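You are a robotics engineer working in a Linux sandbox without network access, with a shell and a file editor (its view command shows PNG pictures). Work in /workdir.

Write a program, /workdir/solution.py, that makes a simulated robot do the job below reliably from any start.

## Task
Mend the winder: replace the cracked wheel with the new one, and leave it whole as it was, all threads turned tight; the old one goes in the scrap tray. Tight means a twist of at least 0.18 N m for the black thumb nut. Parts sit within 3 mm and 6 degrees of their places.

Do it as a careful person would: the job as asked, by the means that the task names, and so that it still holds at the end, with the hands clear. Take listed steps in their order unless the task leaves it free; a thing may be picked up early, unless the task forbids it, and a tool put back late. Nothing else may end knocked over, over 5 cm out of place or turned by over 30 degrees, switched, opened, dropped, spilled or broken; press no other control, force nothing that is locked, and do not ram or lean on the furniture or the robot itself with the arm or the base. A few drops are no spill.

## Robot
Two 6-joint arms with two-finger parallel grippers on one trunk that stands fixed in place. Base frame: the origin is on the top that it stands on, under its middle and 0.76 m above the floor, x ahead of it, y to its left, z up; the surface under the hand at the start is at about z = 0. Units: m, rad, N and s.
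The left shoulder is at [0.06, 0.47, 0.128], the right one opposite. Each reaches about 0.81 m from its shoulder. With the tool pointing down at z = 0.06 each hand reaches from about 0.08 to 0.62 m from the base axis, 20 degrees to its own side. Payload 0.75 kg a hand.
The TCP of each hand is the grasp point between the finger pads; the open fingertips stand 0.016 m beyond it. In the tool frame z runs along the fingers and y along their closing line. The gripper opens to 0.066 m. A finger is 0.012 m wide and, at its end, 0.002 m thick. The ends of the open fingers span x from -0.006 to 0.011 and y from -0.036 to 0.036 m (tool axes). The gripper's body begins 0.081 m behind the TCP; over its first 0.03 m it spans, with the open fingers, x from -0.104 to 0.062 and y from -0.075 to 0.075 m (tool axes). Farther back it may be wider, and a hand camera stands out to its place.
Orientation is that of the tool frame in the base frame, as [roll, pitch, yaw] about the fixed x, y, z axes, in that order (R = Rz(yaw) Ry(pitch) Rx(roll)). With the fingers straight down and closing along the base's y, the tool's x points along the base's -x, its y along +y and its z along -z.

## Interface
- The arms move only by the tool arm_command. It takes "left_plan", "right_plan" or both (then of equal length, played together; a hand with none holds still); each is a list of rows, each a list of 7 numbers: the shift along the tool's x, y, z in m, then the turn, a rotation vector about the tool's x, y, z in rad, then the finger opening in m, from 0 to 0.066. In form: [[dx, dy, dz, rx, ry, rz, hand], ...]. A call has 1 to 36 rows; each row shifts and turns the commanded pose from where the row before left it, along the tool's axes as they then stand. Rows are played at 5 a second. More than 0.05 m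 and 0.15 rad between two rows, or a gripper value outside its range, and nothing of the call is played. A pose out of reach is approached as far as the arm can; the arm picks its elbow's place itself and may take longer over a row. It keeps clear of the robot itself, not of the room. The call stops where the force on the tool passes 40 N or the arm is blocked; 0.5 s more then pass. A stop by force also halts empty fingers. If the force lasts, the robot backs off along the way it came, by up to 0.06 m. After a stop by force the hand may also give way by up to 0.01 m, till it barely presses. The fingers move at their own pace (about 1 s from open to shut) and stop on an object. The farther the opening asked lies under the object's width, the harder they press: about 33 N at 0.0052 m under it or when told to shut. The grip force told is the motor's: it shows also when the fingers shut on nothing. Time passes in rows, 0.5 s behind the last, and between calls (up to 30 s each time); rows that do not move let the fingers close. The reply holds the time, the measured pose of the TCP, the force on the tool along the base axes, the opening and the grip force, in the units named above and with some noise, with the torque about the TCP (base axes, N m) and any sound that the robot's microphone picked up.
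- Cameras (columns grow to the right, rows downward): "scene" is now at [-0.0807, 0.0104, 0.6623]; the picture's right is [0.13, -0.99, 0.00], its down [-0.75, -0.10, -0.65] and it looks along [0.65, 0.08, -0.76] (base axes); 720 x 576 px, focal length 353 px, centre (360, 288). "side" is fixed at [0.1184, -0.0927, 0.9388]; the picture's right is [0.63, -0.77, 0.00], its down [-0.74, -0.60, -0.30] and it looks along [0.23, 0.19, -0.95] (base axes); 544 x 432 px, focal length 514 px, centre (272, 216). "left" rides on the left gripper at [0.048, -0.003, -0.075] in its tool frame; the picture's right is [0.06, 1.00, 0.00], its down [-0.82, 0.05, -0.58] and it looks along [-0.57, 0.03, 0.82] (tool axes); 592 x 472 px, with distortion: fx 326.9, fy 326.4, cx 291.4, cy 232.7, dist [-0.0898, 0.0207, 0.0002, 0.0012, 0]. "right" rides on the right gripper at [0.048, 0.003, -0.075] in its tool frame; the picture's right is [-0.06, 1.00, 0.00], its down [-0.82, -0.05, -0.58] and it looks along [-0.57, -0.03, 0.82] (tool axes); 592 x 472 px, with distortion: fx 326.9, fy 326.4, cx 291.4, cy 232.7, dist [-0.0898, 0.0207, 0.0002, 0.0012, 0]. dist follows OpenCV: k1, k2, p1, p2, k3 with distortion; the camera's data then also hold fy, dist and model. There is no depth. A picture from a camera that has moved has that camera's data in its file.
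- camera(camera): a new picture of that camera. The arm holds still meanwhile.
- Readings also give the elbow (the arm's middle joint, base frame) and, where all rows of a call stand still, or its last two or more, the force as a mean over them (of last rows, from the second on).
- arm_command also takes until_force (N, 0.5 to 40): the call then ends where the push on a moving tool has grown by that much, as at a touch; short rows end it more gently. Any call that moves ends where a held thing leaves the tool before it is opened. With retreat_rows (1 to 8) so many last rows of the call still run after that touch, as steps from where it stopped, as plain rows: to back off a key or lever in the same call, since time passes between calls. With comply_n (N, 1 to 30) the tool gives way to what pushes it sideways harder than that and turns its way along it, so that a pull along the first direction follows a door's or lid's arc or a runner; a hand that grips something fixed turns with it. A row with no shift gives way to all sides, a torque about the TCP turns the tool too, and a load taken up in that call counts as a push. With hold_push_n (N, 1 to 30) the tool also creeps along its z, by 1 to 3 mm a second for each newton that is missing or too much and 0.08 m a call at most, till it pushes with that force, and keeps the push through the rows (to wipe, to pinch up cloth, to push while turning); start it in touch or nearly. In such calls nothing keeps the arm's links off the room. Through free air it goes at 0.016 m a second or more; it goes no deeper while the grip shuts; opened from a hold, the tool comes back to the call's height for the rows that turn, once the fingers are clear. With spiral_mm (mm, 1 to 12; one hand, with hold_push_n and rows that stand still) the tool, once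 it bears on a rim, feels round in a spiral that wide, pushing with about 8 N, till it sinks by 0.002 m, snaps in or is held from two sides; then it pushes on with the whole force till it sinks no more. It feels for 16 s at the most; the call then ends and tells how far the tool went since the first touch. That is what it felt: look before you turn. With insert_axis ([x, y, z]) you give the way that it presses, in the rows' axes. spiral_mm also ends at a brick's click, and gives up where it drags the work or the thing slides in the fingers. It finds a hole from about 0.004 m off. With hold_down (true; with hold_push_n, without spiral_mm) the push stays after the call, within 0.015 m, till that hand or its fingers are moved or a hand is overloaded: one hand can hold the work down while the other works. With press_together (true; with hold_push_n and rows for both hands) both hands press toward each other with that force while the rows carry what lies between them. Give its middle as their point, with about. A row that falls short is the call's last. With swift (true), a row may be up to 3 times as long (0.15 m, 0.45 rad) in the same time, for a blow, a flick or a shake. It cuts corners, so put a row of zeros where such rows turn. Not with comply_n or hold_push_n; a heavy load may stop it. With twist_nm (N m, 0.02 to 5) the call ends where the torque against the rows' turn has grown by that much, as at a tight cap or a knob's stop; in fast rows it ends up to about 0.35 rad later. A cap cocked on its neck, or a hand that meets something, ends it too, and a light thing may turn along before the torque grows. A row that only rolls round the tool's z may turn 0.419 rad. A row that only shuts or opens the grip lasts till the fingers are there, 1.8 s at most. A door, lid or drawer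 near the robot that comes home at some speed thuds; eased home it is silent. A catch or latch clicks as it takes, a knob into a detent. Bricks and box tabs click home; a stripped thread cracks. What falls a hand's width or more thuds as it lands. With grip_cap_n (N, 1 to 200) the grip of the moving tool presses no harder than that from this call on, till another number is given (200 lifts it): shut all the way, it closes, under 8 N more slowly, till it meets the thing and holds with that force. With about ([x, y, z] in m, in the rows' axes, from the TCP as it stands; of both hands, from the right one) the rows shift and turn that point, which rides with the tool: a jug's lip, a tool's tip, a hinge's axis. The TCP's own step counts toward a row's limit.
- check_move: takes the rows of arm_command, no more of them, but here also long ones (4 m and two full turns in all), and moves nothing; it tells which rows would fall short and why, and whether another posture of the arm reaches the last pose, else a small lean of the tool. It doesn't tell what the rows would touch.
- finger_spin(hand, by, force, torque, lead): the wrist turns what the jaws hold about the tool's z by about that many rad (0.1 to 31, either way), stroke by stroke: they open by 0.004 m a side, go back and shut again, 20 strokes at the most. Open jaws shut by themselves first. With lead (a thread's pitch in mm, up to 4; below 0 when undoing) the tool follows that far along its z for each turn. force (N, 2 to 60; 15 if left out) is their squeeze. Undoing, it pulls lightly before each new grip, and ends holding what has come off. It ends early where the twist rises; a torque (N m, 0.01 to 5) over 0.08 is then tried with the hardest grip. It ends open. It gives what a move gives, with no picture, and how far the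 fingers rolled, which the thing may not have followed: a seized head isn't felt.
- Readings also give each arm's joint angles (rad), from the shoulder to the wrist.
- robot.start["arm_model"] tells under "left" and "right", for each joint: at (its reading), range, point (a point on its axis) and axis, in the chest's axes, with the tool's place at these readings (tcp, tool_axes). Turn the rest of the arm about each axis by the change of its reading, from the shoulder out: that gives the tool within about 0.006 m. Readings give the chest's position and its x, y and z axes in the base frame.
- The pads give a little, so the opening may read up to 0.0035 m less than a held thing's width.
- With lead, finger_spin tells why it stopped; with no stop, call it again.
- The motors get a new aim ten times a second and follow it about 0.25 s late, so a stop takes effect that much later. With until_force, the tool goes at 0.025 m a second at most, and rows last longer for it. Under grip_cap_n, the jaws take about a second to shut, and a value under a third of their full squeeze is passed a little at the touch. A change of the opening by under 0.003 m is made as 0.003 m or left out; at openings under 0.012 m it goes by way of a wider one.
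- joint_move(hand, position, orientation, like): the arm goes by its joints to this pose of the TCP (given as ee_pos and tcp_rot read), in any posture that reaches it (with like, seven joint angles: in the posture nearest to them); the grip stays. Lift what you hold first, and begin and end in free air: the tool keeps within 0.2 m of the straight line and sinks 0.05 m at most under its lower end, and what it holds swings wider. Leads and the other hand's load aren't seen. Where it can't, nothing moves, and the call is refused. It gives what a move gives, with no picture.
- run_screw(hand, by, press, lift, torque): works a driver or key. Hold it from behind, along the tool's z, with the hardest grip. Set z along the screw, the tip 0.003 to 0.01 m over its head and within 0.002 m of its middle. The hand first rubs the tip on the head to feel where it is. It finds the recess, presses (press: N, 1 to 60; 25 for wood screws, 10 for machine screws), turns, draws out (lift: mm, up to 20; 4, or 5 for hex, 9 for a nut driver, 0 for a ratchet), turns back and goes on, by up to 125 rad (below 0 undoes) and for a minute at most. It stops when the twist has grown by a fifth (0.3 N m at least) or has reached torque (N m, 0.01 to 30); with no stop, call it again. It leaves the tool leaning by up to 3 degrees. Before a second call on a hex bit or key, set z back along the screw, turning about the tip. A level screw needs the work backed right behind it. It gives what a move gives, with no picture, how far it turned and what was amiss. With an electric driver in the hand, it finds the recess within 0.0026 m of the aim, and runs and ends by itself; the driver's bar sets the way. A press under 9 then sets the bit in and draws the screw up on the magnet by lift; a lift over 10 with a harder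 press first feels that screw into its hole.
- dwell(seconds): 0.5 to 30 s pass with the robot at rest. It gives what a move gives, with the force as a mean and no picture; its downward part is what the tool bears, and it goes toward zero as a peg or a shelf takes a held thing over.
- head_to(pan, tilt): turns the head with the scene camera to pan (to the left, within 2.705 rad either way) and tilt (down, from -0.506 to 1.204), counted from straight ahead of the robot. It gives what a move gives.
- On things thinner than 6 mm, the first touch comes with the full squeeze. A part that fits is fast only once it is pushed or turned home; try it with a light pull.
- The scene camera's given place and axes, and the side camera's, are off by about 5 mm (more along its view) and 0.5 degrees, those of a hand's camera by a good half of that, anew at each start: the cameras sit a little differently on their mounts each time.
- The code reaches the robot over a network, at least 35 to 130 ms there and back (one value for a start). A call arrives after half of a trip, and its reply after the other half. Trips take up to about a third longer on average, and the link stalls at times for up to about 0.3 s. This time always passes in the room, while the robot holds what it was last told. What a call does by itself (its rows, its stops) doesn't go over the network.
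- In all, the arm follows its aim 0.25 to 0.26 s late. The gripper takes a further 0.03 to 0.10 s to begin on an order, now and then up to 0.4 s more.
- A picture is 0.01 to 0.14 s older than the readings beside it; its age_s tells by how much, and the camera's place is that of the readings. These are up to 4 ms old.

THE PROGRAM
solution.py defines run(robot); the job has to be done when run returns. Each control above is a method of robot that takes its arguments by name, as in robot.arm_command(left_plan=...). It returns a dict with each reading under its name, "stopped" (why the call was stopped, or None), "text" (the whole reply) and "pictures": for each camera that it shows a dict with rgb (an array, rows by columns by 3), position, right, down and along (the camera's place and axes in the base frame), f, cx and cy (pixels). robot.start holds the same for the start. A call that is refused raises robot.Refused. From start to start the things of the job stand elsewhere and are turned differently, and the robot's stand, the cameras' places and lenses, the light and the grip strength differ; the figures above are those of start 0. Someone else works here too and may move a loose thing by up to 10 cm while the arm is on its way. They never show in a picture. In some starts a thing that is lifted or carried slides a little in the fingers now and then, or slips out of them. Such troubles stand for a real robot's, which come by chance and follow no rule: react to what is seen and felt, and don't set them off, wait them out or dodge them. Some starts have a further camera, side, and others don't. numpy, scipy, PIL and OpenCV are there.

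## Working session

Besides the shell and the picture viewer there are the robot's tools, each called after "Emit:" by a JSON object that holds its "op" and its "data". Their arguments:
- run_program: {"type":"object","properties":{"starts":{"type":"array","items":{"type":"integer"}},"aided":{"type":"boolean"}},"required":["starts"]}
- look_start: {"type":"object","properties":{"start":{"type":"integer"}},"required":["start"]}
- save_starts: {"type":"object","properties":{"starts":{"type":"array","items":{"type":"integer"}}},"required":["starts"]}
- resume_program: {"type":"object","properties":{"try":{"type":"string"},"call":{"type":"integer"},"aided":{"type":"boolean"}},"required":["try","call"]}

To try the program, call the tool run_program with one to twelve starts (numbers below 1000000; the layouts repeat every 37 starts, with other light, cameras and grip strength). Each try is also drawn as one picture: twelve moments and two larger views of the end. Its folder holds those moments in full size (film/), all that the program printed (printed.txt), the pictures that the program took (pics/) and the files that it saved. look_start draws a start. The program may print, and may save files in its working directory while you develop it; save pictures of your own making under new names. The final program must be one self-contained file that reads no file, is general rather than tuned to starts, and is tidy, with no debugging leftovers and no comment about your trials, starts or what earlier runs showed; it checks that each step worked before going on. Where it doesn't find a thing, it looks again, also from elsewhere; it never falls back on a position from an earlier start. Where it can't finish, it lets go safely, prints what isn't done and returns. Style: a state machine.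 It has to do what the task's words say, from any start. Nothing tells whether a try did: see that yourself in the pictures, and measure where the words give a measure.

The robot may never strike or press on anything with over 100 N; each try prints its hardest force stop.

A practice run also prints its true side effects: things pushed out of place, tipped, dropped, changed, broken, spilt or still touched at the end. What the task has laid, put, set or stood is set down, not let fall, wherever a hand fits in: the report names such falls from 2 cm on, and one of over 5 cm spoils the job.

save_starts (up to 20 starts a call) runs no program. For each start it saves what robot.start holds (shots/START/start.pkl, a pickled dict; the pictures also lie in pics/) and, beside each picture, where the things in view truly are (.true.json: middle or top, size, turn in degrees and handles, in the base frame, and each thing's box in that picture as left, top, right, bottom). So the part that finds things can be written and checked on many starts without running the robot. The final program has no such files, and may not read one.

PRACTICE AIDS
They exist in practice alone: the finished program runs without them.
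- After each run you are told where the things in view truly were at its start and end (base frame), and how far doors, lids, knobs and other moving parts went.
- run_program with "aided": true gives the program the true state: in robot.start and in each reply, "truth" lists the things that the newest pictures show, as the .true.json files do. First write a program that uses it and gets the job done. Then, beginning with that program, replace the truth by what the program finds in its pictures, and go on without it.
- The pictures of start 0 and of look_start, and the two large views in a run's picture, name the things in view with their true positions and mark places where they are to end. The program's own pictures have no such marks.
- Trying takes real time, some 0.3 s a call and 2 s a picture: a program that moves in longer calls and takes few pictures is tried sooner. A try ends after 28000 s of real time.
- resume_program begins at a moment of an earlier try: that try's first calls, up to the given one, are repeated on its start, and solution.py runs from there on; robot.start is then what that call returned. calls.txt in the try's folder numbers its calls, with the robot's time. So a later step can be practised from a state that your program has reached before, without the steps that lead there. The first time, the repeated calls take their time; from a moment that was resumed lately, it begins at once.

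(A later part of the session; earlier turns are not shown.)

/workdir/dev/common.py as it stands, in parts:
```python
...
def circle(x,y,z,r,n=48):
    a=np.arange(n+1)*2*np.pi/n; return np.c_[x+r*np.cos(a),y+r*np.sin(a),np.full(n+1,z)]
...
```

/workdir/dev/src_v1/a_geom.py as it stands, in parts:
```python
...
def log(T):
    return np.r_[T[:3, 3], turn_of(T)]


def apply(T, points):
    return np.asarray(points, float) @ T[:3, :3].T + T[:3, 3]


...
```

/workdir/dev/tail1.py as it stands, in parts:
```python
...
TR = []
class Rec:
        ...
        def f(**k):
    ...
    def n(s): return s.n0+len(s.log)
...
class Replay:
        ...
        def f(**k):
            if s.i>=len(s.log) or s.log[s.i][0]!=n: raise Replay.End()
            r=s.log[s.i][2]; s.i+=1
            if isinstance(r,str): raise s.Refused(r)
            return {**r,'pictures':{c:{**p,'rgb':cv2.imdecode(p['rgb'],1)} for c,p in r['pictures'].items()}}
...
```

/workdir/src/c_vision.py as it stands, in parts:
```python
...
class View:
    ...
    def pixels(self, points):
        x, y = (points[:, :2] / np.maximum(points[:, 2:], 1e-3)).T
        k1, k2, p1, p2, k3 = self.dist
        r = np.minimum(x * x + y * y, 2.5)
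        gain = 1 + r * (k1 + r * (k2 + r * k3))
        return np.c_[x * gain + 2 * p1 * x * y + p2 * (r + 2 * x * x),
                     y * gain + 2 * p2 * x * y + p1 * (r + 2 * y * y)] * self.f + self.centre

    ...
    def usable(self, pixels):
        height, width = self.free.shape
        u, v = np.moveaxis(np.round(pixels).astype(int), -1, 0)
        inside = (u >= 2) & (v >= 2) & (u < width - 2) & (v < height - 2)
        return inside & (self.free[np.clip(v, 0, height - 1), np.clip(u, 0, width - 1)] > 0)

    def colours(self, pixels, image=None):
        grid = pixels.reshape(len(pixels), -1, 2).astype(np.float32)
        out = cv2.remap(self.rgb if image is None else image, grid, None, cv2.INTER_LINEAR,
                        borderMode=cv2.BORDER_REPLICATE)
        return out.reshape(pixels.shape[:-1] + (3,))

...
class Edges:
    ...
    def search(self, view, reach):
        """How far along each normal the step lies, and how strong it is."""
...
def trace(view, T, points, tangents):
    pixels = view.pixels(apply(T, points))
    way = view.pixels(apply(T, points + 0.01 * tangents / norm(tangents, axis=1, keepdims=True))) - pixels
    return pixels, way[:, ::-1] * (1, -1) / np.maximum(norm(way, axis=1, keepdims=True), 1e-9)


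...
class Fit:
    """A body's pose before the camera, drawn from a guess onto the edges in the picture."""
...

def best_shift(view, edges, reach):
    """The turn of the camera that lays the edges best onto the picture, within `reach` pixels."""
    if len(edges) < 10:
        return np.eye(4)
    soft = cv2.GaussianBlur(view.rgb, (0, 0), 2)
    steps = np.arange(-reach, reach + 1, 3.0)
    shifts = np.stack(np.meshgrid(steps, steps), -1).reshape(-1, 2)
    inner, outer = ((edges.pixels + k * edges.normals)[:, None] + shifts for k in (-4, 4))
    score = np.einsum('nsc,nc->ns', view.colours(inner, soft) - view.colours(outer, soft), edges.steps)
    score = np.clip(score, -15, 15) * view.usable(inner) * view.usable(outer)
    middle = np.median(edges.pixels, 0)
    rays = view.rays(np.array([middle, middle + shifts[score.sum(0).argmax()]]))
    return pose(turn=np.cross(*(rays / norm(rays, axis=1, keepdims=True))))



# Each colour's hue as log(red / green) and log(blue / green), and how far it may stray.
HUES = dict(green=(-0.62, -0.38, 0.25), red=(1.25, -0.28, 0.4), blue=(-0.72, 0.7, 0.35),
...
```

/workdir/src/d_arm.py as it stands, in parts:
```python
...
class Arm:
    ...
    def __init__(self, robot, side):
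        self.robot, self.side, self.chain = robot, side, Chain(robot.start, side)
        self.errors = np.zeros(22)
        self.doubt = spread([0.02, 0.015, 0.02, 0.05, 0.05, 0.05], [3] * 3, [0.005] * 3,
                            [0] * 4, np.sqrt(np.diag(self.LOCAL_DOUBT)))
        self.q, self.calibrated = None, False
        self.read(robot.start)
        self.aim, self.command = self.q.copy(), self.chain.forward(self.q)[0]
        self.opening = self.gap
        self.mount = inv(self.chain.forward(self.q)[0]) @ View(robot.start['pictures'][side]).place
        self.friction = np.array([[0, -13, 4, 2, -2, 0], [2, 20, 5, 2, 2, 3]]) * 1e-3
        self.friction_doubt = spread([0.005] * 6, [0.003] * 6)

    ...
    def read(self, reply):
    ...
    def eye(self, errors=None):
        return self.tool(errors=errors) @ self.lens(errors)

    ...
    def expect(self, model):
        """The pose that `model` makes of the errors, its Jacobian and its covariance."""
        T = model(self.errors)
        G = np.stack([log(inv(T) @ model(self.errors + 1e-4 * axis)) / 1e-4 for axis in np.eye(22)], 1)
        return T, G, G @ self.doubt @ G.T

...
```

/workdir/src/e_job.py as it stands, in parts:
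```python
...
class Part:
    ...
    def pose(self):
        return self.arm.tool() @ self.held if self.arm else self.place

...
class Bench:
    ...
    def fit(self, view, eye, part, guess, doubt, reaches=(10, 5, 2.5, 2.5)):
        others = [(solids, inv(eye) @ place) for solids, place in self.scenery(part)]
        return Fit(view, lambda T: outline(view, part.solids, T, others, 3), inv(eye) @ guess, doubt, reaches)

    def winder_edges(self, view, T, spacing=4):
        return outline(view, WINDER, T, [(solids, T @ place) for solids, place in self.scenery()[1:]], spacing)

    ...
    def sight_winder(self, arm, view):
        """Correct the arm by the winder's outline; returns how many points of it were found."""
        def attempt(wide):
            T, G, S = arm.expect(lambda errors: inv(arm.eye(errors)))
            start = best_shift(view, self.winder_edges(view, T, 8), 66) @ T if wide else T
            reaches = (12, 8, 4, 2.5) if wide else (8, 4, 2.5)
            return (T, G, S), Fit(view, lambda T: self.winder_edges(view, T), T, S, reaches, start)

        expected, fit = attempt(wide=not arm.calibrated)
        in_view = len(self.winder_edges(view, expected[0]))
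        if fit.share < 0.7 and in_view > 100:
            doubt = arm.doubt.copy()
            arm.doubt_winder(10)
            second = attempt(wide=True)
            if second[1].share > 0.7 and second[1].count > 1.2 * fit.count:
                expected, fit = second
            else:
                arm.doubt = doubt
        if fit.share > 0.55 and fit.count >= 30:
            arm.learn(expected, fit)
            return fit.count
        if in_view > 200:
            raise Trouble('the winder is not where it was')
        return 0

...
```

```bash
cd /workdir; sed -n 1,30p runs/017_start13/trace.txt | cut -c1-170; echo; sed -n '/===== fit_wheel/,$p' runs/017_start1/trace.txt | cut -c1-170 | head -30; ls runs/017_start13/pics | head -20; cat dev/common.py | head -60
```

```text
   0     0 ===== survey
   0     0 rest left
   1     3 rest right
   3     8 overview: 0.98/161 [312.1  88.8   4.6]/0.00
   3     8 candidates: new wheel ['[ -20. -186.    9.]/-0.00']
   3     8 candidates: scrap tray ['[  4. 194.   9.]/-0.00']
   3     8 ===== undo_nuts
   3     8 calibrate left
   5    17  look failed 1.00/84 0.40/136 0.40/136
   5    17  TROUBLE in calibrate the winder is not where it was
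   5    17 ===== recover
   5    17 ===== survey
   5    17 rest left
   6    21 rest right
   8    23 overview: 0.98/161 [312.1  88.8   4.6]/0.00
   8    23 ===== undo_nuts
   8    23 calibrate left
  10    30  look failed 1.00/84 0.29/94 0.32/103
  10    30  TROUBLE in calibrate the winder is not where it was
  10    30 ===== recover
  10    30 ===== survey
  10    30 rest left
  11    34 rest right
  13    35 overview: 0.98/161 [312.1  88.8   4.6]/0.00
  13    35 ===== undo_nuts
  13    35 calibrate left
  15    42  look failed 1.00/84 0.32/105 0.36/118
  15    42  TROUBLE in calibrate the winder is not where it was
  15    42 ===== recover
  15    42 ===== survey

 173   346 ===== fit_wheel
 173   346 rest left
 175   352 calibrate right
 177   357  look failed 1.00/84 0.50/173 0.49/171
 177   357  TROUBLE in calibrate the winder is not where it was
 177   357 ===== recover
 177   357 ===== survey
 177   357 rest right
 178   362 rest left
 180   363 overview: 0.98/175 [317.9   4.1   2.7]/-0.00
 180   363 ===== fit_wheel
 180   363 calibrate right
 182   370  look failed 0.98/82 0.47/161 0.46/159
 182   370  TROUBLE in calibrate the winder is not where it was
 182   370 ===== recover
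 182   370 ===== survey
 182   370 rest right
 183   375 rest left
 185   377 overview: 0.97/174 [317.9   4.1   2.7]/-0.00
 185   377 ===== fit_wheel
 185   377 calibrate right
 187   384  look failed 0.98/82 0.51/176 0.50/174
 187   384  TROUBLE in calibrate the winder is not where it was
 187   384 ===== recover
 187   384 ===== survey
 187   384 rest right
 188   389 rest left
 190   390 overview: 0.97/173 [317.9   4.1   2.7]/-0.00
 190   390 ===== fit_wheel
 190   390 calibrate right
000_left.json
000_left.png
000_right.json
000_right.png
000_scene.json
000_scene.png
000_side.json
000_side.png
004_scene.json
004_scene.png
007_left.json
007_left.png
011_scene.json
011_scene.png
014_left.json
014_left.png
018_scene.json
018_scene.png
021_left.json
021_left.png
import sys,pickle,glob,os
exec(''.join(open(f).read() for f in sorted(glob.glob('/workdir/src/[a-d]_*.py'))))
np.set_printoptions(precision=2, suppress=True, linewidth=220)
def views(run):
    start,lg,notes=pickle.load(open(glob.glob(f'/workdir/runs/{run}_*')[0]+'/log.pkl','rb'))
    cams=[(i,r) for i,(n,k,r) in enumerate(lg) if n=='camera']
    out={}
    for (i,r),(n,eye,lens,gap) in zip(cams,notes):
        v=View(list(r['pictures'].values())[0]); v.eye,v.lens,v.gap,v.truth=eye,lens,gap,r.get('truth'); v.mask_fingers(inv(lens),gap); out[n]=v
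    return out
def circle(x,y,z,r,n=48):
    a=np.arange(n+1)*2*np.pi/n; return np.c_[x+r*np.cos(a),y+r*np.sin(a),np.full(n+1,z)]
def zoom(v,centre,curves,half=40,S=6,T=None,gain=None):
    T=inv(v.eye) if T is None else T
    c=v.pixels(apply(T,[centre]))[0]; o=c-half
    M=np.array([[S,0,-o[0]*S],[0,S,-o[1]*S]],float)
    im=cv2.warpAffine(v.rgb,M,(2*half*S,2*half*S),flags=cv2.INTER_CUBIC)
    im=np.clip(255*(np.clip(im,0,None)/max(np.percentile(im,99),1))**0.7,0,255).astype(np.uint8)[:,:,::-1].copy()
    for cu in curves:
        p=(v.pixels(apply(T,cu))-o)*S
        for q in p: cv2.circle(im,tuple(np.round(q).astype(int)),1,(255,0,255),-1)
    return im
def sheet(ims,cols,out='/workdir/dev/a.png'):
    while len(ims)%cols: ims.append(ims[0]*0)
    cv2.imwrite(out,np.vstack([np.hstack(ims[i:i+cols]) for i in range(0,len(ims),cols)]))
```

```bash
cd /workdir; cat > dev/rp.py <<'E'
"""usage: from rp import *; job=replay(run, upto)"""
import sys,glob
exec(''.join(open(f).read() for f in sorted(glob.glob('/workdir/src/[a-z]_*.py')))+open('/workdir/dev/tail1.py').read(),globals())
FITS=[]
_fi=Fit.__init__
def _fi2(self,view,edges_at,guess,doubt,reaches,start=None):
    _fi(self,view,edges_at,guess,doubt,reaches,start); self.view,self.edges_at,self.guess,self.start,self.call=view,edges_at,guess,start,R.n(); FITS.append(self)
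Fit.__init__=_fi2
def replay(run,upto=None):
    r=Replay(f'/workdir/runs/{run}/log.pkl')
    if upto: r.log=r.log[:upto]
    FITS.clear(); TR.clear()
    try: globals()['run'](r)
    except Replay.End: pass
def bright(v): return np.clip(255*(v.rgb/np.percentile(v.rgb,99.5))**0.7,0,255).astype(np.uint8)[:,:,::-1].copy()
def draw(f,S=1.5,which=('guess','start','pose')):
    im=cv2.resize(bright(f.view),None,fx=S,fy=S,interpolation=cv2.INTER_CUBIC)
    for w,c in (('guess',(0,255,255)),('start',(255,128,0))):
        T=getattr(f,w)
        if w in which and T is not None:
            for p in f.edges_at(T).pixels: cv2.circle(im,tuple(np.round((p+.5)*S-.5).astype(int)),1,c,-1)
    if hasattr(f,'edges'):
        for p,g in zip(f.edges.pixels,f.good): cv2.circle(im,tuple(np.round((p+.5)*S-.5).astype(int)),1,(0,255,0) if g else (0,0,255),-1)
    cv2.putText(im,f'{f.call} {f.share:.2f}/{f.count}',(5,20),0,.6,(255,255,255),2)
    return im
def sheet(ims,cols,out='/workdir/dev/a.png'):
    ims=list(ims)
    while len(ims)%cols: ims.append(ims[0]*0)
    cv2.imwrite(out,np.vstack([np.hstack(ims[i:i+cols]) for i in range(0,len(ims),cols)]))
E
cd dev; python3 - <<'E'
exec(open('rp.py').read())
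replay('017_start13',5); a=draw(FITS[-1])
replay('017_start1',177); b=draw(FITS[-1])
sheet([a,b],2)
E
```

```text
Setback in undo_nuts: the winder is not where it was.
Setback in fit_wheel: the winder is not where it was.
```

View /workdir/dev/a.png

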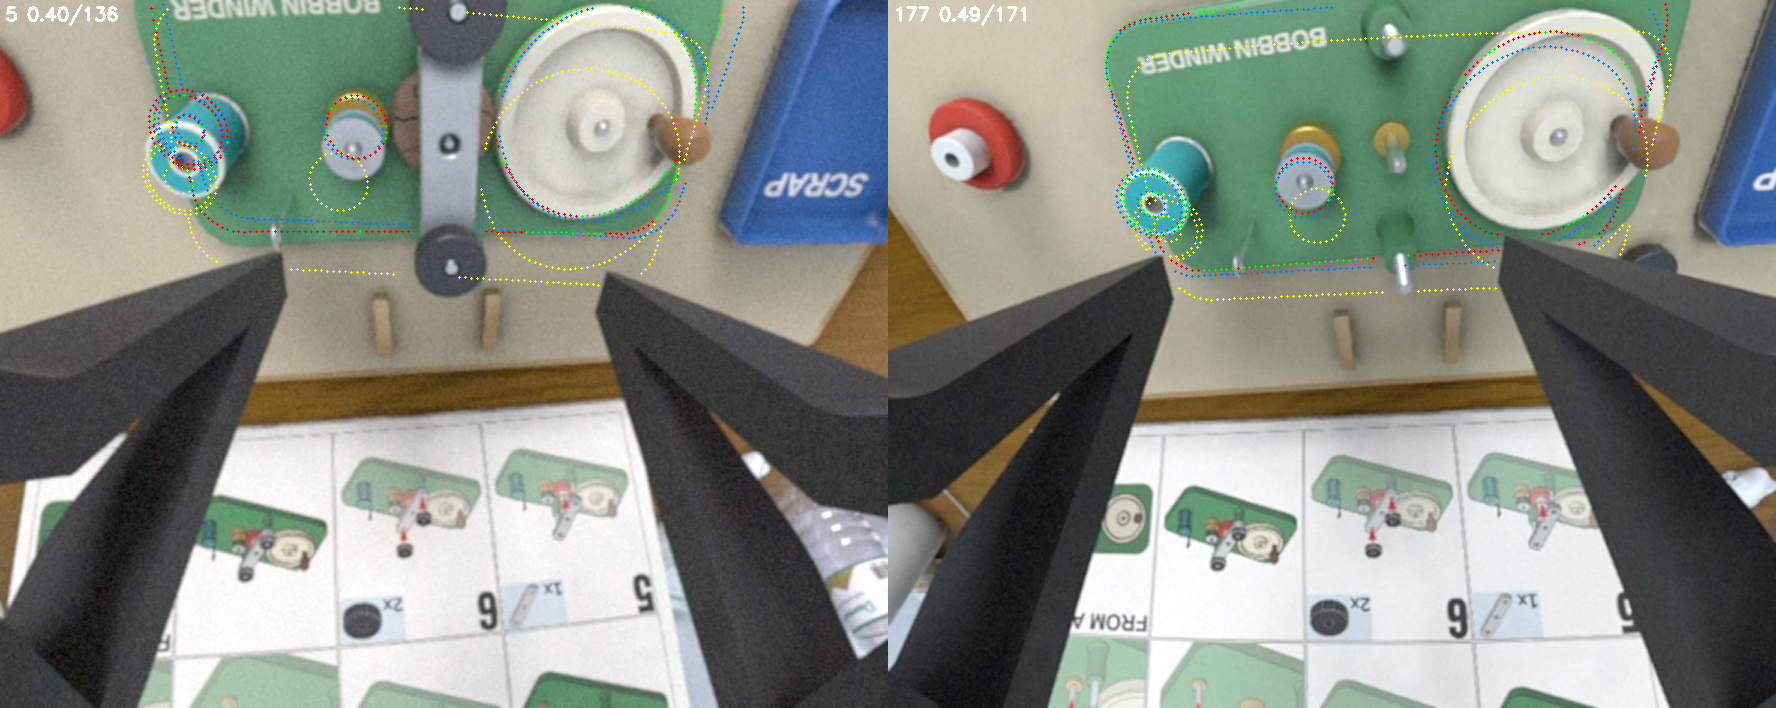

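```bash
cd /workdir; python3 - <<'E'
p='src/c_vision.py'; s=open(p).read()
a=s.index('def best_shift('); b=s.index("# Each colour's hue")
s=s[:a]+'''def rough_poses(view, edges, guess, doubt, count=4):
    """The poses round `guess` that lay its edges best onto the picture, from a coarse search."""
    if len(edges) < 10:
        return [guess]
    root = np.linalg.cholesky(doubt)
    moves = np.stack([view.pixels(apply(guess @ pose(way[:3], way[3:]), edges.points)) - edges.pixels
                      for way in root.T / 1000], -1) * 1000
    _, sizes, ways = np.linalg.svd(moves.reshape(-1, 6) / math.sqrt(len(edges)), full_matrices=False)
    steps = [np.arange(-n, n + 1) * 5.0 for n in np.minimum(0.7 * sizes[:3], (20, 20, 8)).astype(int)]
    cells = np.stack(np.meshgrid(*steps), -1).reshape(-1, 3)
    draws = cells / sizes[:3] @ ways[:3]
    soft = cv2.GaussianBlur(view.rgb, (0, 0), 2.5)
    inner, outer = ((edges.pixels + k * edges.normals)[:, None] + draws @ moves.transpose(0, 2, 1) for k in (-5, 5))
    score = np.einsum('nsc,nc->ns', view.colours(inner, soft) - view.colours(outer, soft), edges.steps)
    score = (np.clip(score, -15, 15) * view.usable(inner) * view.usable(outer)).sum(0)
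    poses = []
    for _ in range(count):
        best = score.argmax()
        poses.append(guess @ pose(*np.split(root @ draws[best], 2)))
        score[norm(cells - cells[best], axis=1) < 12] = -np.inf
    return poses


'''+s[b:]
open(p,'w').write(s)
p='src/e_job.py'; s=open(p).read()
a=s.index('        def attempt(wide):'); b=s.index("        expected, fit = attempt(wide=not")
s=s[:a]+'''        def attempt(wide):
            T, G, S = arm.expect(lambda errors: inv(arm.eye(errors)))
            starts = rough_poses(view, self.winder_edges(view, T, 12), T, S) if wide else [T]
            reaches = (14, 10, 6, 4, 2.5) if wide else (8, 4, 2.5)
            fits = [Fit(view, lambda T: self.winder_edges(view, T), T, S, reaches, start) for start in starts]
            return (T, G, S), max(fits, key=lambda fit: fit.count)

'''+s[b:]
open(p,'w').write(s)
p='src/d_arm.py'; s=open(p).read()
s=s.replace("self.opening = self.gap\n","self.opening = 66\n")
open(p,'w').write(s)
E
cd dev; python3 - <<'E'
exec(open('rp.py').read())
import time
for r,n in (('017_start13',5),('017_start1',177),('017_start2',5),('017_start4',5),('017_start6',5),('014_start5',5),('014_start11',5)):
    t=time.time(); replay(r,n); print(r,[l for l in TR if 'look' in l][-1][:150],round(time.time()-t,1))
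E
```

```text
017_start13    5    17  look 1.00/84 0.98/336 0.47/162 0.98/336 0.98/336 jump [  6.1 -12.6   0.9] tip [  6.4  -9.8 146.7] yaw -0.06 tilt 6.7 gap 66.0 5.1
017_start1  177   357  look 1.00/84 0.92/333 0.92/333 0.92/334 0.43/146 jump [ 5.8  8.5 -1.5] tip [ -9.6 -18.3 147.5] yaw -0.07 tilt 5.0 gap 65.9 10.1
017_start2    5    17  look 0.95/80 0.80/317 0.80/317 0.80/317 0.37/140 jump [-0.3 -0.7  0.4] tip [-10.4  18.4 148.1] yaw 0.01 tilt 0.8 gap 66.0 5.2
017_start4    5    18  look 0.87/73 0.87/330 0.87/330 0.88/331 0.88/331 jump [ 4.3 -2.6  0.8] tip [-10.   19.9 150. ] yaw -0.03 tilt 0.9 gap 66.0 5.3
017_start6    5    17  look 0.83/70 0.97/367 0.87/327 0.97/367 0.36/122 jump [3.1 6.5 4.6] tip [ -0.9   7.8 154.1] yaw -0.01 tilt 4.6 gap 66.0 5.0
014_start5    5    17  look 1.00/84 0.87/336 0.87/336 0.87/335 0.66/258 jump [ 2.1 11.8  1.9] tip [ -1.9  11.3 149.9] yaw -0.08 tilt 3.8 gap 66.0 4.9
014_start11    5    16  look 0.96/81 0.94/321 0.46/164 0.94/321 0.94/321 jump [7.1 9.2 1.9] tip [  5.7   9.7 148.4] yaw 0.00 tilt 2.8 gap 66.0 4.9
```

```bash
cd /workdir; cat > dev/odd.py <<'E'
import sys,re,glob,numpy as np
for d in sys.argv[1:]:
  for run in sorted(glob.glob(f'/workdir/runs/{d}*')):
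    print('##',run.split('/')[-1]); held=None; last=''; rubs=0; jumps=[]; shares=[]
    try: lines=open(run+'/trace.txt').read().split('\n')
    except FileNotFoundError: continue
    for l in lines:
        v=[np.array(x.split(),float) for x in re.findall(r'\[([-\d. ]+)\]',l)]
        odd=False
        if 'TROUBLE' in l or '!!' in l or 'REFUSED' in l or 'failed' in l: odd=True
        if 'carry_off' in l: held=None
        if ' look ' in l and 'failed' not in l:
            if 'held' in l:
                h=np.r_[v[2],v[3]]
                if held is not None and np.abs(h-held).max()>1.0 or np.abs(v[3]).max()>2.5 or np.abs(v[2]).max()>4.5: odd=True
                held=h
            if np.abs(v[0]).max()>2.5 and 'gap 6' not in l: odd=True
        if 'sight:' in l and ('False' in l or np.abs(v[0]-v[1]).max()>4): odd=True
        if 'candidates' in l and int(l.split()[0])>5: odd=True
        if 'line_up' in l and int(l.split()[3])>7: odd=True
        if 'rub:' in l and ' 3 at' not in l: odd=True
        if odd: print(l[:200])
E
python3 dev/odd.py 017_start2 017_start4 017_start6 014_start0; grep -h "twist" runs/017_start4/trace.txt | cut -c1-100
```

```text
## 017_start2
  66   144   look 1.00/63 1.00/63 0.92/155 jump [-0.3 -0.5 -0.3] tip [41.8 -2.5 98.5] yaw 1.80 tilt 1.1 gap 24.9 held [-3.1  0.1  5.2] [-0.5 -0.5 -0. ]
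  69   150  look 1.00/64 1.00/63 0.00/0 jump [0. 0. 0.] tip [ 81.6 122.2  33.2] yaw 0.79 tilt 0.8 gap 24.9 held [-3.2  0.1  5.3] [-0.5 -0.5 -0. ]
 183   373  sight: new wheel True 1.00/150 [ -15.1 -185.8    8.7]/-1.57 from [ -20. -184.    9.]/-1.57
 208   416  look 0.71/114 jump [1.8 2.9 0.5] tip [-87.3  45.3  93.6] yaw 1.56 tilt 0.4 gap 27.6
 310   570  line_up: 8 calls miss [ 0.3 -0.2] h 1.9
## 017_start4
  96   203  line_up: 11 calls miss [ 1.1 -0.2] h -1.5
 210   439  sight: new wheel True 0.99/153 [ -15.9 -186.3    8.7]/-1.57 from [ -20. -186.    9.]/-1.57
 246   499   look 0.63/168 0.62/166 0.94/323 jump [-2.8 -3.   0.2] tip [-4.5 -2.9 89.7] yaw 3.13 tilt 0.5 gap 19.2 held [-0.4  0.   0.6] [-0.3  0.3  0.1]
## 017_start6
 174   357  sight: new wheel True 0.99/144 [ -12.9 -185.6    8.8]/-1.57 from [ -18. -184.    9.]/-1.57
 539   821  line_up: 10 calls miss [-0.3  0.3] h 1.1
## 014_start0
   1     4  !! arm_command None ["left joints allow a turn about the tool's z of: [3.665, -2.443]"]
   2     8  !! arm_command None ["right joints allow a turn about the tool's z of: [2.443, -3.665]"]
   4    17  !! arm_command None ["left joints allow a turn about the tool's z of: [4.014, -1.92]"]
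   6    21  !! arm_command None ["left joints allow a turn about the tool's z of: [2.618, -3.316]"]
   8    25  !! arm_command None ["left joints allow a turn about the tool's z of: [4.014, -1.92]"]
  10    27   !! arm_command None ["left joints allow a turn about the tool's z of: [4.014, -1.92]"]
  12    29   !! arm_command None ["left joints allow a turn about the tool's z of: [4.014, -1.92]"]
  13    30   !! arm_command None ["left joints allow a turn about the tool's z of: [4.014, -1.92]"]
  15    32   !! arm_command None ["left joints allow a turn about the tool's z of: [4.014, -1.92]"]
  16    34   !! arm_command None ["left joints allow a turn about the tool's z of: [4.014, -1.92]"]
  17    36   !! arm_command None ["left joints allow a turn about the tool's z of: [4.014, -1.92]"]
  18    38   !! arm_command None ["left joints allow a turn about the tool's z of: [4.014, -1.92]"]
  19    40   !! arm_command None ["left joints allow a turn about the tool's z of: [4.014, -1.92]"]
  20    43   !! arm_command None ["left joints allow a turn about the tool's z of: [4.014, -1.92]"]
  21    45   !! arm_command None ["left joints allow a turn about the tool's z of: [4.014, -1.92]"]
  23    47   !! arm_command None ["left joints allow a turn about the tool's z of: [4.014, -1.92]"]
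  24    48  !! arm_command None ["left joints allow a turn about the tool's z of: [4.014, -1.92]"]
  25    51  !! arm_command None ["left joints allow a turn about the tool's z of: [0.175, -5.76]"]
  26    53  !! arm_command None ["left joints allow a turn about the tool's z of: [0.175, -5.76]"]
  27    57  !! arm_command None ["left joints allow a turn about the tool's z of: [5.76, -0.175]"]
  28    58  !! arm_command None ["left joints allow a turn about the tool's z of: [5.76, -0.175]"]
  29    59  !! arm_command None ["left joints allow a turn about the tool's z of: [5.76, -0.175]"]
  30    61  !! arm_command None ["left joints allow a turn about the tool's z of: [5.76, -0.175]"]
  31    63  !! arm_command None ["left joints allow a turn about the tool's z of: [5.76, -0.175]"]
  32    66  !! arm_command None ["left joints allow a turn about the tool's z of: [0.175, -5.76]"]
  33    68  !! arm_command None ["left joints allow a turn about the tool's z of: [0.175, -5.76]"]
  34    72  !! arm_command None ["left joints allow a turn about the tool's z of: [5.76, -0.175]"]
  35    72  !! arm_command None ["left joints allow a turn about the tool's z of: [5.76, -0.175]"]
  36    74  !! arm_command None ["left joints allow a turn about the tool's z of: [5.76, -0.175]"]
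  37    78  !! arm_command None ["left joints allow a turn about the tool's z of: [0.175, -5.76]"]
  38    79  !! arm_command None ["left joints allow a turn about the tool's z of: [0.175, -5.76]"]
  39    83  !! arm_command None ["left joints allow a turn about the tool's z of: [5.76, -0.175]"]
  40    84  !! arm_command None ["left joints allow a turn about the tool's z of: [5.76, -0.175]"]
  41    85  !! arm_command None ["left joints allow a turn about the tool's z of: [5.76, -0.175]"]
  42    87  !! arm_command None ["left joints allow a turn about the tool's z of: [5.76, -0.175]"]
  43    91  !! arm_command None ["left joints allow a turn about the tool's z of: [0.175, -5.76]"]
  44    92  !! arm_command None ["left joints allow a turn about the tool's z of: [0.175, -5.76]"]
  45    96  !! arm_command None ["left joints allow a turn about the tool's z of: [5.76, -0.175]"]
  46    97  !! arm_command None ["left joints allow a turn about the tool's z of: [5.76, -0.175]"]
  47    99  !! arm_command None ["left joints allow a turn about the tool's z of: [5.76, -0.175]"]
  48   101  !! arm_command None ["left joints allow a turn about the tool's z of: [5.76, -0.175]"]
  49   104  !! arm_command None ["left joints allow a turn about the tool's z of: [0.175, -5.76]"]
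  50   106  !! arm_command None ["left joints allow a turn about the tool's z of: [0.175, -5.76]"]
  51   110  !! arm_command None ["left joints allow a turn about the tool's z of: [5.76, -0.175]"]
  52   111  !! arm_command None ["left joints allow a turn about the tool's z of: [5.76, -0.175]"]
  53   112  !! arm_command None ["left joints allow a turn about the tool's z of: [5.76, -0.175]"]
  54   116  !! arm_command None ["left joints allow a turn about the tool's z of: [0.175, -5.76]"]
  55   117  !! arm_command None ["left joints allow a turn about the tool's z of: [0.175, -5.76]"]
  56   121  !! arm_command None ["left joints allow a turn about the tool's z of: [5.76, -0.175]"]
  57   122  !! arm_command None ["left joints allow a turn about the tool's z of: [5.76, -0.175]"]
  58   124  !! arm_command None ["left joints allow a turn about the tool's z of: [5.76, -0.175]"]
  59   125  !! arm_command None ["left joints allow a turn about the tool's z of: [5.76, -0.175]"]
  60   127  !! arm_command None ["left joints allow a turn about the tool's z of: [5.76, -0.175]"]
  61   128  !! arm_command None ["left joints allow a turn about the tool's z of: [5.76, -0.175]"]
  62   132  !! arm_command None ["left joints allow a turn about the tool's z of: [0.175, -5.76]"]
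  63   134  !! arm_command None ["left joints allow a turn about the tool's z of: [0.175, -5.76]"]
  64   138  !! arm_command None ["left joints allow a turn about the tool's z of: [5.76, -0.175]"]
  65   140   !! arm_command None ["left joints allow a turn about the tool's z of: [5.76, -0.175]"]
  67   143 !! arm_command None ["left joints allow a turn about the tool's z of: [5.585, -0.349]"]
  68   146  !! arm_command None ["left joints allow a turn about the tool's z of: [5.585, -0.349]"]
  69   147  !! arm_command None ["left joints allow a turn about the tool's z of: [5.585, -0.349]"]
  71   150  !! arm_command None ["left joints allow a turn about the tool's z of: [5.585, -0.349]"]
  72   151   !! arm_command None ["left joints allow a turn about the tool's z of: [5.585, -0.349]"]
  73   153   !! arm_command None ["left joints allow a turn about the tool's z of: [5.585, -0.349]"]
  74   155  !! arm_command None ["left joints allow a turn about the tool's z of: [5.585, -0.349]"]
  76   158   !! arm_command None ["left joints allow a turn about the tool's z of: [5.585, -0.349]"]
  77   166   !! arm_command None ["left joints allow a turn about the tool's z of: [1.396, -4.538]"]
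  78   168   !! arm_command None ["left joints allow a turn about the tool's z of: [1.047, -5.061]"]
  80   170   !! arm_command None ["left joints allow a turn about the tool's z of: [1.047, -5.061]"]
  82   171   !! arm_command None ["left joints allow a turn about the tool's z of: [1.047, -5.061]"]
  83   173   !! arm_command None ["left joints allow a turn about the tool's z of: [1.047, -5.061]"]
  84   175   !! arm_command None ["left joints allow a turn about the tool's z of: [1.047, -5.061]"]
  86   177   !! arm_command None ["left joints allow a turn about the tool's z of: [1.047, -5.061]"]
  87   179  !! arm_command None ["left joints allow a turn about the tool's z of: [1.047, -5.061]"]
  88   180  !! arm_command None ["left joints allow a turn about the tool's z of: [0.175, -5.76]"]
  89   181  !! arm_command None ["left joints allow a turn about the tool's z of: [0.175, -5.76]"]
  90   185  !! arm_command None ["left joints allow a turn about the tool's z of: [5.76, -0.175]"]
  91   186  !! arm_command None ["left joints allow a turn about the tool's z of: [5.76, -0.175]"]
  92   188  !! arm_command None ["left joints allow a turn about the tool's z of: [5.76, -0.175]"]
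  93   192  !! arm_command None ["left joints allow a turn about the tool's z of: [0.175, -5.76]"]
  94   193  !! arm_command None ["left joints allow a turn about the tool's z of: [0.175, -5.76]"]
  95   197  !! arm_command None ["left joints allow a turn about the tool's z of: [5.76, -0.175]"]
  96   198  !! arm_command None ["left joints allow a turn about the tool's z of: [5.76, -0.175]"]
  97   200  !! arm_command None ["left joints allow a turn about the tool's z of: [5.76, -0.175]"]
  98   202  !! arm_command None ["left joints allow a turn about the tool's z of: [5.76, -0.175]"]
  99   205  !! arm_command None ["left joints allow a turn about the tool's z of: [0.175, -5.76]"]
 100   206  !! arm_command None ["left joints allow a turn about the tool's z of: [0.175, -5.76]"]
 101   210  !! arm_command None ["left joints allow a turn about the tool's z of: [5.76, -0.175]"]
 102   211  !! arm_command None ["left joints allow a turn about the tool's z of: [5.76, -0.175]"]
 103   213  !! arm_command None ["left joints allow a turn about the tool's z of: [5.76, -0.175]"]
 104   216  !! arm_command None ["left joints allow a turn about the tool's z of: [0.175, -5.76]"]
 105   218  !! arm_command None ["left joints allow a turn about the tool's z of: [0.175, -5.76]"]
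 106   222  !! arm_command None ["left joints allow a turn about the tool's z of: [5.76, -0.175]"]
 107   223  !! arm_command None ["left joints allow a turn about the tool's z of: [5.76, -0.175]"]
 108   225  !! arm_command None ["left joints allow a turn about the tool's z of: [5.76, -0.175]"]
 109   226  !! arm_command None ["left joints allow a turn about the tool's z of: [5.76, -0.175]"]
 110   230  !! arm_command None ["left joints allow a turn about the tool's z of: [0.175, -5.76]"]
 111   232  !! arm_command None ["left joints allow a turn about the tool's z of: [0.175, -5.76]"]
 112   236  !! arm_command None ["left joints allow a turn about the tool's z of: [5.76, -0.175]"]
 113   236  !! arm_command None ["left joints allow a turn about the tool's z of: [5.76, -0.175]"]
 114   238  !! arm_command None ["left joints allow a turn about the tool's z of: [5.76, -0.175]"]
 115   242  !! arm_command None ["left joints allow a turn about the tool's z of: [0.175, -5.76]"]
 116   243  !! arm_command None ["left joints allow a turn about the tool's z of: [0.175, -5.76]"]
 117   247  !! arm_command None ["left joints allow a turn about the tool's z of: [5.76, -0.175]"]
 118   248  !! arm_command None ["left joints allow a turn about the tool's z of: [5.76, -0.175]"]
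 119   251  !! arm_command None ["left joints allow a turn about the tool's z of: [5.76, -0.175]"]
 120   252  !! arm_command None ["left joints allow a turn about the tool's z of: [5.76, -0.175]"]
 121   256  !! arm_command None ["left joints allow a turn about the tool's z of: [0.175, -5.76]"]
 122   257  !! arm_command None ["left joints allow a turn about the tool's z of: [0.175, -5.76]"]
 123   261  !! arm_command None ["left joints allow a turn about the tool's z of: [5.76, -0.175]"]
 124   262  !! arm_command None ["left joints allow a turn about the tool's z of: [5.76, -0.175]"]
 125   264  !! arm_command None ["left joints allow a turn about the tool's z of: [5.76, -0.175]"]
 126   266  !! arm_command None ["left joints allow a turn about the tool's z of: [5.76, -0.175]"]
 127   269  !! arm_command None ["left joints allow a turn about the tool's z of: [0.175, -5.76]"]
 128   270  !! arm_command None ["left joints allow a turn about the tool's z of: [0.175, -5.76]"]
 129   274  !! arm_command None ["left joints allow a turn about the tool's z of: [5.76, -0.175]"]
 130   276   !! arm_command None ["left joints allow a turn about the tool's z of: [5.76, -0.175]"]
 132   280 !! arm_command None ["left joints allow a turn about the tool's z of: [4.538, -1.396]"]
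 133   283  !! arm_command None ["left joints allow a turn about the tool's z of: [4.538, -1.396]"]
 135   285  !! arm_command None ["left joints allow a turn about the tool's z of: [4.538, -1.396]"]
 136   286   !! arm_command None ["left joints allow a turn about the tool's z of: [4.538, -1.396]"]
 137   288   !! arm_command None ["left joints allow a turn about the tool's z of: [4.538, -1.396]"]
 138   290  !! arm_command None ["left joints allow a turn about the tool's z of: [4.538, -1.396]"]
 140   293  !! arm_command None ["left joints allow a turn about the tool's z of: [4.538, -1.396]"]
 141   296  !! arm_command None ["left joints allow a turn about the tool's z of: [4.014, -1.92]"]
 143   298  !! arm_command None ["left joints allow a turn about the tool's z of: [4.014, -1.92]"]
 144   299  !! arm_command None ["left joints allow a turn about the tool's z of: [4.014, -1.92]"]
 146   301  !! arm_command None ["left joints allow a turn about the tool's z of: [4.014, -1.92]"]
 147   303  !! arm_command None ["left joints allow a turn about the tool's z of: [4.014, -1.92]"]
 148   305  !! arm_command None ["left joints allow a turn about the tool's z of: [4.014, -1.92]"]
 149   307  !! arm_command None ["left joints allow a turn about the tool's z of: [4.014, -1.92]"]
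 151   309  !! arm_command None ["left joints allow a turn about the tool's z of: [4.014, -1.92]"]
 152   311  !! arm_command None ["left joints allow a turn about the tool's z of: [4.014, -1.92]"]
 153   312 !! arm_command None ["left joints allow a turn about the tool's z of: [4.014, -1.92]"]
 154   315  !! arm_command None ["left joints allow a turn about the tool's z of: [4.014, -1.92]"]
 156   320 !! arm_command None ["left joints allow a turn about the tool's z of: [2.618, -3.316]"]
 157   322  !! arm_command None ["left joints allow a turn about the tool's z of: [2.618, -3.316]"]
 159   325  !! arm_command None ["left joints allow a turn about the tool's z of: [2.618, -3.316]"]
 160   326   !! arm_command None ["left joints allow a turn about the tool's z of: [2.618, -3.316]"]
 161   328   !! arm_command None ["left joints allow a turn about the tool's z of: [2.618, -3.316]"]
 162   330  !! arm_command None ["left joints allow a turn about the tool's z of: [2.618, -3.316]"]
< truncated lines 156-284 >
...nd None ["right joints allow a turn about the tool's z of: [5.76, -0.175]"]
 333   654  !! arm_command None ["right joints allow a turn about the tool's z of: [0.175, -5.76]"]
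 334   655  !! arm_command None ["right joints allow a turn about the tool's z of: [0.175, -5.76]"]
 335   656  !! arm_command None ["right joints allow a turn about the tool's z of: [0.175, -5.76]"]
 336   658  !! arm_command None ["right joints allow a turn about the tool's z of: [0.175, -5.76]"]
 337   661  !! arm_command None ["right joints allow a turn about the tool's z of: [5.76, -0.175]"]
 338   663  !! arm_command None ["right joints allow a turn about the tool's z of: [5.76, -0.175]"]
 339   667  !! arm_command None ["right joints allow a turn about the tool's z of: [0.175, -5.76]"]
 340   668  !! arm_command None ["right joints allow a turn about the tool's z of: [0.175, -5.76]"]
 341   669  !! arm_command None ["right joints allow a turn about the tool's z of: [0.175, -5.76]"]
 342   673  !! arm_command None ["right joints allow a turn about the tool's z of: [5.76, -0.175]"]
 343   674  !! arm_command None ["right joints allow a turn about the tool's z of: [5.76, -0.175]"]
 344   678  !! arm_command None ["right joints allow a turn about the tool's z of: [0.175, -5.76]"]
 345   679  !! arm_command None ["right joints allow a turn about the tool's z of: [0.175, -5.76]"]
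 346   680  !! arm_command None ["right joints allow a turn about the tool's z of: [0.175, -5.76]"]
 347   682  !! arm_command None ["right joints allow a turn about the tool's z of: [0.175, -5.76]"]
 348   686  !! arm_command None ["right joints allow a turn about the tool's z of: [5.76, -0.175]"]
 349   687  !! arm_command None ["right joints allow a turn about the tool's z of: [5.76, -0.175]"]
 350   692  !! arm_command None ["right joints allow a turn about the tool's z of: [0.175, -5.76]"]
 351   693  !! arm_command None ["right joints allow a turn about the tool's z of: [0.175, -5.76]"]
 352   694  !! arm_command None ["right joints allow a turn about the tool's z of: [0.175, -5.76]"]
 353   695  !! arm_command None ["right joints allow a turn about the tool's z of: [0.175, -5.934]"]
 354   696  !! arm_command None ["right joints allow a turn about the tool's z of: [0.0, -5.934]"]
 355   697  !! arm_command None ["right joints allow a turn about the tool's z of: [0.175, -5.934]"]
 356   698  !! arm_command None ["right joints allow a turn about the tool's z of: [0.175, -5.934]"]
 357   700  !! arm_command None ["right joints allow a turn about the tool's z of: [0.175, -5.934]"]
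 358   701  !! arm_command None ["right joints allow a turn about the tool's z of: [0.175, -5.934]"]
 359   703  !! arm_command None ["right joints allow a turn about the tool's z of: [0.175, -5.934]"]
 360   706  !! arm_command None ["right joints allow a turn about the tool's z of: [5.76, -0.175]"]
 361   708  !! arm_command None ["right joints allow a turn about the tool's z of: [5.76, -0.175]"]
 362   712  !! arm_command stopped in row 10 (right hand): the held thing left the tool; the commanded pose is now the measured one ["right joints allow a turn about the tool's z of: [2.793, -3.142]",
 363   713  !! arm_command None ["right joints allow a turn about the tool's z of: [2.793, -3.142]"]
 363   713  TROUBLE in close the fingers did not close on the far nut
 364   714 !! arm_command None ["right joints allow a turn about the tool's z of: [2.793, -3.142]"]
 365   717  !! arm_command None ["right joints allow a turn about the tool's z of: [2.793, -3.142]"]
 366   722  !! arm_command None ["right joints allow a turn about the tool's z of: [2.443, -3.491]"]
 367   724  !! arm_command None ["left joints allow a turn about the tool's z of: [3.665, -2.443]"]
 369   731  !! arm_command None ["right joints allow a turn about the tool's z of: [1.92, -4.014]"]
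 371   735  !! arm_command None ["right joints allow a turn about the tool's z of: [3.491, -2.443]"]
 373   739  !! arm_command None ["right joints allow a turn about the tool's z of: [1.92, -4.014]"]
 375   741  !! arm_command None ["right joints allow a turn about the tool's z of: [2.094, -3.84]"]
 377   742  !! arm_command None ["right joints allow a turn about the tool's z of: [2.094, -3.84]"]
 378   744  !! arm_command None ["right joints allow a turn about the tool's z of: [2.094, -3.84]"]
 379   745  !! arm_command None ["right joints allow a turn about the tool's z of: [2.094, -3.84]"]
 380   747  !! arm_command None ["right joints allow a turn about the tool's z of: [2.094, -3.84]"]
 382   748  !! arm_command None ["right joints allow a turn about the tool's z of: [2.094, -3.84]"]
 383   750  !! arm_command None ["right joints allow a turn about the tool's z of: [2.094, -3.84]"]
 384   752  !! arm_command None ["right joints allow a turn about the tool's z of: [2.094, -3.84]"]
 385   754  !! arm_command None ["right joints allow a turn about the tool's z of: [2.094, -3.84]"]
 387   757  !! arm_command None ["right joints allow a turn about the tool's z of: [2.094, -3.84]"]
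 388   758  !! arm_command None ["right joints allow a turn about the tool's z of: [2.094, -3.84]"]
 389   760  !! arm_command None ["right joints allow a turn about the tool's z of: [2.094, -3.84]"]
 390   762  !! arm_command None ["right joints allow a turn about the tool's z of: [5.76, -0.175]"]
 391   764  !! arm_command None ["right joints allow a turn about the tool's z of: [5.76, -0.175]"]
 392   766  !! arm_command stopped in row 8 (right hand): the torque grew by the amount asked; the commanded pose is now the measured one ["right joints allow a turn about the tool's z of: [3.84, -2.0
 393   768  !! arm_command None ["right joints allow a turn about the tool's z of: [3.84, -2.094]"]
 394   768  !! arm_command None ["right joints allow a turn about the tool's z of: [3.84, -2.094]"]
 395   769  !! arm_command None ["right joints allow a turn about the tool's z of: [3.84, -2.094]"]
 396   770  !! arm_command None ["right joints allow a turn about the tool's z of: [3.84, -2.094]"]
 397   772 !! arm_command None ["right joints allow a turn about the tool's z of: [3.84, -2.094]"]
 398   774 !! arm_command None ["right joints allow a turn about the tool's z of: [3.84, -2.094]"]
 400   779  !! arm_command None ["right joints allow a turn about the tool's z of: [2.443, -3.491]"]
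 401   784  !! arm_command None ["left joints allow a turn about the tool's z of: [4.014, -1.92]"]
 403   788  !! arm_command None ["left joints allow a turn about the tool's z of: [2.618, -3.491]"]
 405   792  !! arm_command None ["left joints allow a turn about the tool's z of: [4.014, -1.92]"]
 407   796  !! arm_command None ["left joints allow a turn about the tool's z of: [5.411, -0.524]"]
 408   796  sight: near nut False 0.44/29 [ 79.  122.3   8.2]/1.57 from [ 79.  122.3   8.2]/1.57
 408   796  candidates: near nut ['[ 71.  120.3   9. ]/-0.00', '[ 49.  152.3   9. ]/-0.00', '[ 57.  218.3   9. ]/-0.00']
 409   800  !! arm_command None ["left joints allow a turn about the tool's z of: [3.84, -2.094]"]
 410   802  !! arm_command None ["left joints allow a turn about the tool's z of: [3.84, -2.094]"]
 412   804  !! arm_command None ["left joints allow a turn about the tool's z of: [3.84, -2.094]"]
 413   806  !! arm_command None ["left joints allow a turn about the tool's z of: [3.84, -2.094]"]
 415   808  !! arm_command None ["left joints allow a turn about the tool's z of: [3.84, -2.094]"]
 416   810 !! arm_command None ["left joints allow a turn about the tool's z of: [3.84, -2.094]"]
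 417   814  !! arm_command None ["left joints allow a turn about the tool's z of: [3.84, -2.094]"]
 419   821  !! arm_command None ["left joints allow a turn about the tool's z of: [1.047, -4.887]"]
 421   823  !! arm_command None ["left joints allow a turn about the tool's z of: [1.047, -4.887]"]
 423   825  !! arm_command None ["left joints allow a turn about the tool's z of: [1.047, -5.061]"]
 424   826 !! arm_command None ["left joints allow a turn about the tool's z of: [1.047, -5.061]"]
 425   827  !! arm_command None ["left joints allow a turn about the tool's z of: [1.047, -5.061]"]
 426   829  !! arm_command None ["left joints allow a turn about the tool's z of: [1.047, -5.061]"]
 427   830  !! arm_command None ["left joints allow a turn about the tool's z of: [1.047, -5.061]"]
 428   834  !! arm_command None ["left joints allow a turn about the tool's z of: [5.76, -0.175]"]
 429   835  !! arm_command None ["left joints allow a turn about the tool's z of: [5.76, -0.175]"]
 430   840  !! arm_command None ["left joints allow a turn about the tool's z of: [0.175, -5.76]"]
 431   840  !! arm_command None ["left joints allow a turn about the tool's z of: [0.175, -5.76]"]
 432   843  !! arm_command None ["left joints allow a turn about the tool's z of: [0.175, -5.76]"]
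 433   844  !! arm_command None ["left joints allow a turn about the tool's z of: [0.175, -5.76]"]
 434   848  !! arm_command None ["left joints allow a turn about the tool's z of: [5.76, -0.175]"]
 435   850  !! arm_command None ["left joints allow a turn about the tool's z of: [5.76, -0.175]"]
 436   855  !! arm_command None ["left joints allow a turn about the tool's z of: [0.175, -5.76]"]
 437   856  !! arm_command None ["left joints allow a turn about the tool's z of: [0.175, -5.76]"]
 438   858  !! arm_command None ["left joints allow a turn about the tool's z of: [0.175, -5.76]"]
 439   861  !! arm_command None ["left joints allow a turn about the tool's z of: [5.76, -0.175]"]
 440   863  !! arm_command None ["left joints allow a turn about the tool's z of: [5.76, -0.175]"]
 441   868  !! arm_command None ["left joints allow a turn about the tool's z of: [0.175, -5.76]"]
 442   869  !! arm_command None ["left joints allow a turn about the tool's z of: [0.175, -5.76]"]
 443   871  !! arm_command None ["left joints allow a turn about the tool's z of: [0.175, -5.76]"]
 444   872  !! arm_command None ["left joints allow a turn about the tool's z of: [0.175, -5.76]"]
 445   876  !! arm_command None ["left joints allow a turn about the tool's z of: [5.76, -0.175]"]
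 446   878  !! arm_command None ["left joints allow a turn about the tool's z of: [5.76, -0.175]"]
 447   884  !! arm_command None ["left joints allow a turn about the tool's z of: [0.175, -5.76]"]
 448   885  !! arm_command None ["left joints allow a turn about the tool's z of: [0.175, -5.76]"]
 449   886  !! arm_command None ["left joints allow a turn about the tool's z of: [0.175, -5.76]"]
 450   890  !! arm_command None ["left joints allow a turn about the tool's z of: [5.76, -0.175]"]
 451   892  !! arm_command None ["left joints allow a turn about the tool's z of: [5.76, -0.175]"]
 452   897  !! arm_command None ["left joints allow a turn about the tool's z of: [0.175, -5.76]"]
 453   898  !! arm_command None ["left joints allow a turn about the tool's z of: [0.175, -5.76]"]
 454   900  !! arm_command None ["left joints allow a turn about the tool's z of: [0.175, -5.76]"]
 455   904  !! arm_command None ["left joints allow a turn about the tool's z of: [5.76, -0.175]"]
 456   906  !! arm_command None ["left joints allow a turn about the tool's z of: [5.76, -0.175]"]
 457   912  !! arm_command None ["left joints allow a turn about the tool's z of: [0.175, -5.76]"]
 458   912  !! arm_command None ["left joints allow a turn about the tool's z of: [0.175, -5.76]"]
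 459   915  !! arm_command None ["left joints allow a turn about the tool's z of: [0.175, -5.76]"]
 460   916  !! arm_command None ["left joints allow a turn about the tool's z of: [0.175, -5.76]"]
 461   920  !! arm_command None ["left joints allow a turn about the tool's z of: [5.76, -0.175]"]
 462   921  !! arm_command None ["left joints allow a turn about the tool's z of: [5.76, -0.175]"]
 463   927  !! arm_command None ["left joints allow a turn about the tool's z of: [0.175, -5.76]"]
 464   928  !! arm_command None ["left joints allow a turn about the tool's z of: [0.175, -5.76]"]
 465   930  !! arm_command None ["left joints allow a turn about the tool's z of: [0.175, -5.76]"]
 466   932  !! arm_command None ["left joints allow a turn about the tool's z of: [0.175, -5.76]"]
 467   934  !! arm_command None ["left joints allow a turn about the tool's z of: [0.175, -5.76]"]
 468   937  !! arm_command None ["left joints allow a turn about the tool's z of: [5.76, -0.175]"]
 469   939  !! arm_command None ["left joints allow a turn about the tool's z of: [5.76, -0.175]"]
 470   944  !! arm_command None ["left joints allow a turn about the tool's z of: [0.175, -5.76]"]
 471   945  !! arm_command None ["left joints allow a turn about the tool's z of: [0.175, -5.76]"]
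 472   948  !! arm_command None ["left joints allow a turn about the tool's z of: [0.175, -5.76]"]
 473   951  !! arm_command None ["left joints allow a turn about the tool's z of: [5.76, -0.175]"]
 474   953  !! arm_command None ["left joints allow a turn about the tool's z of: [5.76, -0.175]"]
 475   957  !! arm_command None ["left joints allow a turn about the tool's z of: [0.175, -5.76]"]
 476   958  !! arm_command None ["left joints allow a turn about the tool's z of: [0.175, -5.76]"]
 477   959  !! arm_command None ["left joints allow a turn about the tool's z of: [0.175, -5.76]"]
 478   960  !! arm_command None ["left joints allow a turn about the tool's z of: [0.175, -5.934]"]
 479   961  !! arm_command None ["left joints allow a turn about the tool's z of: [0.175, -5.76]"]
 480   963 !! arm_command None ["left joints allow a turn about the tool's z of: [0.175, -5.76]"]
 481   965 !! arm_command None ["left joints allow a turn about the tool's z of: [0.175, -5.76]"]
 483   973  !! arm_command None ["left joints allow a turn about the tool's z of: [3.665, -2.443]"]
 484   974  !! arm_command None ["left joints allow a turn about the tool's z of: [3.665, -2.443]"]
 440   753  twist: 0.14 roll 2.02 tip [41.   0.4 63.7] yaw -3.04 tilt 0.4 gap 24.7
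 441   754  twist: 0.26 roll 2.25 tip [41.1  0.3 63.7] yaw 3.02 tilt 0.4 gap 24.7
 442   755  twist: 0.32 roll 2.30 tip [41.1  0.5 63.5] yaw 2.97 tilt 0.3 gap 24.7
 443   756  twist: 0.33 roll 2.33 tip [41.1  0.5 63.6] yaw 2.94 tilt 0.3 gap 24.7
 449   766  twist: 0.17 roll -2.75 tip [41.1  0.2 65.5] yaw 1.73 tilt 0.7 gap 24.8
 450   767  twist: 0.45 roll -2.57 tip [41.2  0.1 65.4] yaw 1.57 tilt 0.7 gap 24.7
 451   768  twist: 0.47 roll -2.54 tip [41.2  0.  65.3] yaw 1.53 tilt 0.7 gap 24.7
 616   959  twist: 0.25 roll 2.45 tip [-40.8   0.1  64.1] yaw 2.69 tilt 0.5 gap 24.8
 617   960  twist: 0.28 roll 2.52 tip [-40.8   0.2  64. ] yaw 2.61 tilt 0.5 gap 24.7
 618   961  twist: 0.30 roll 2.55 tip [-40.7   0.2  64. ] yaw 2.59 tilt 0.5 gap 24.7
 623   970  twist: 0.31 roll -2.77 tip [-40.4   0.2  67. ] yaw 1.63 tilt 0.4 gap 25.8
 624   970  twist: 0.31 roll -2.74 tip [-40.3   0.2  66.9] yaw 1.60 tilt 0.4 gap 25.8
```

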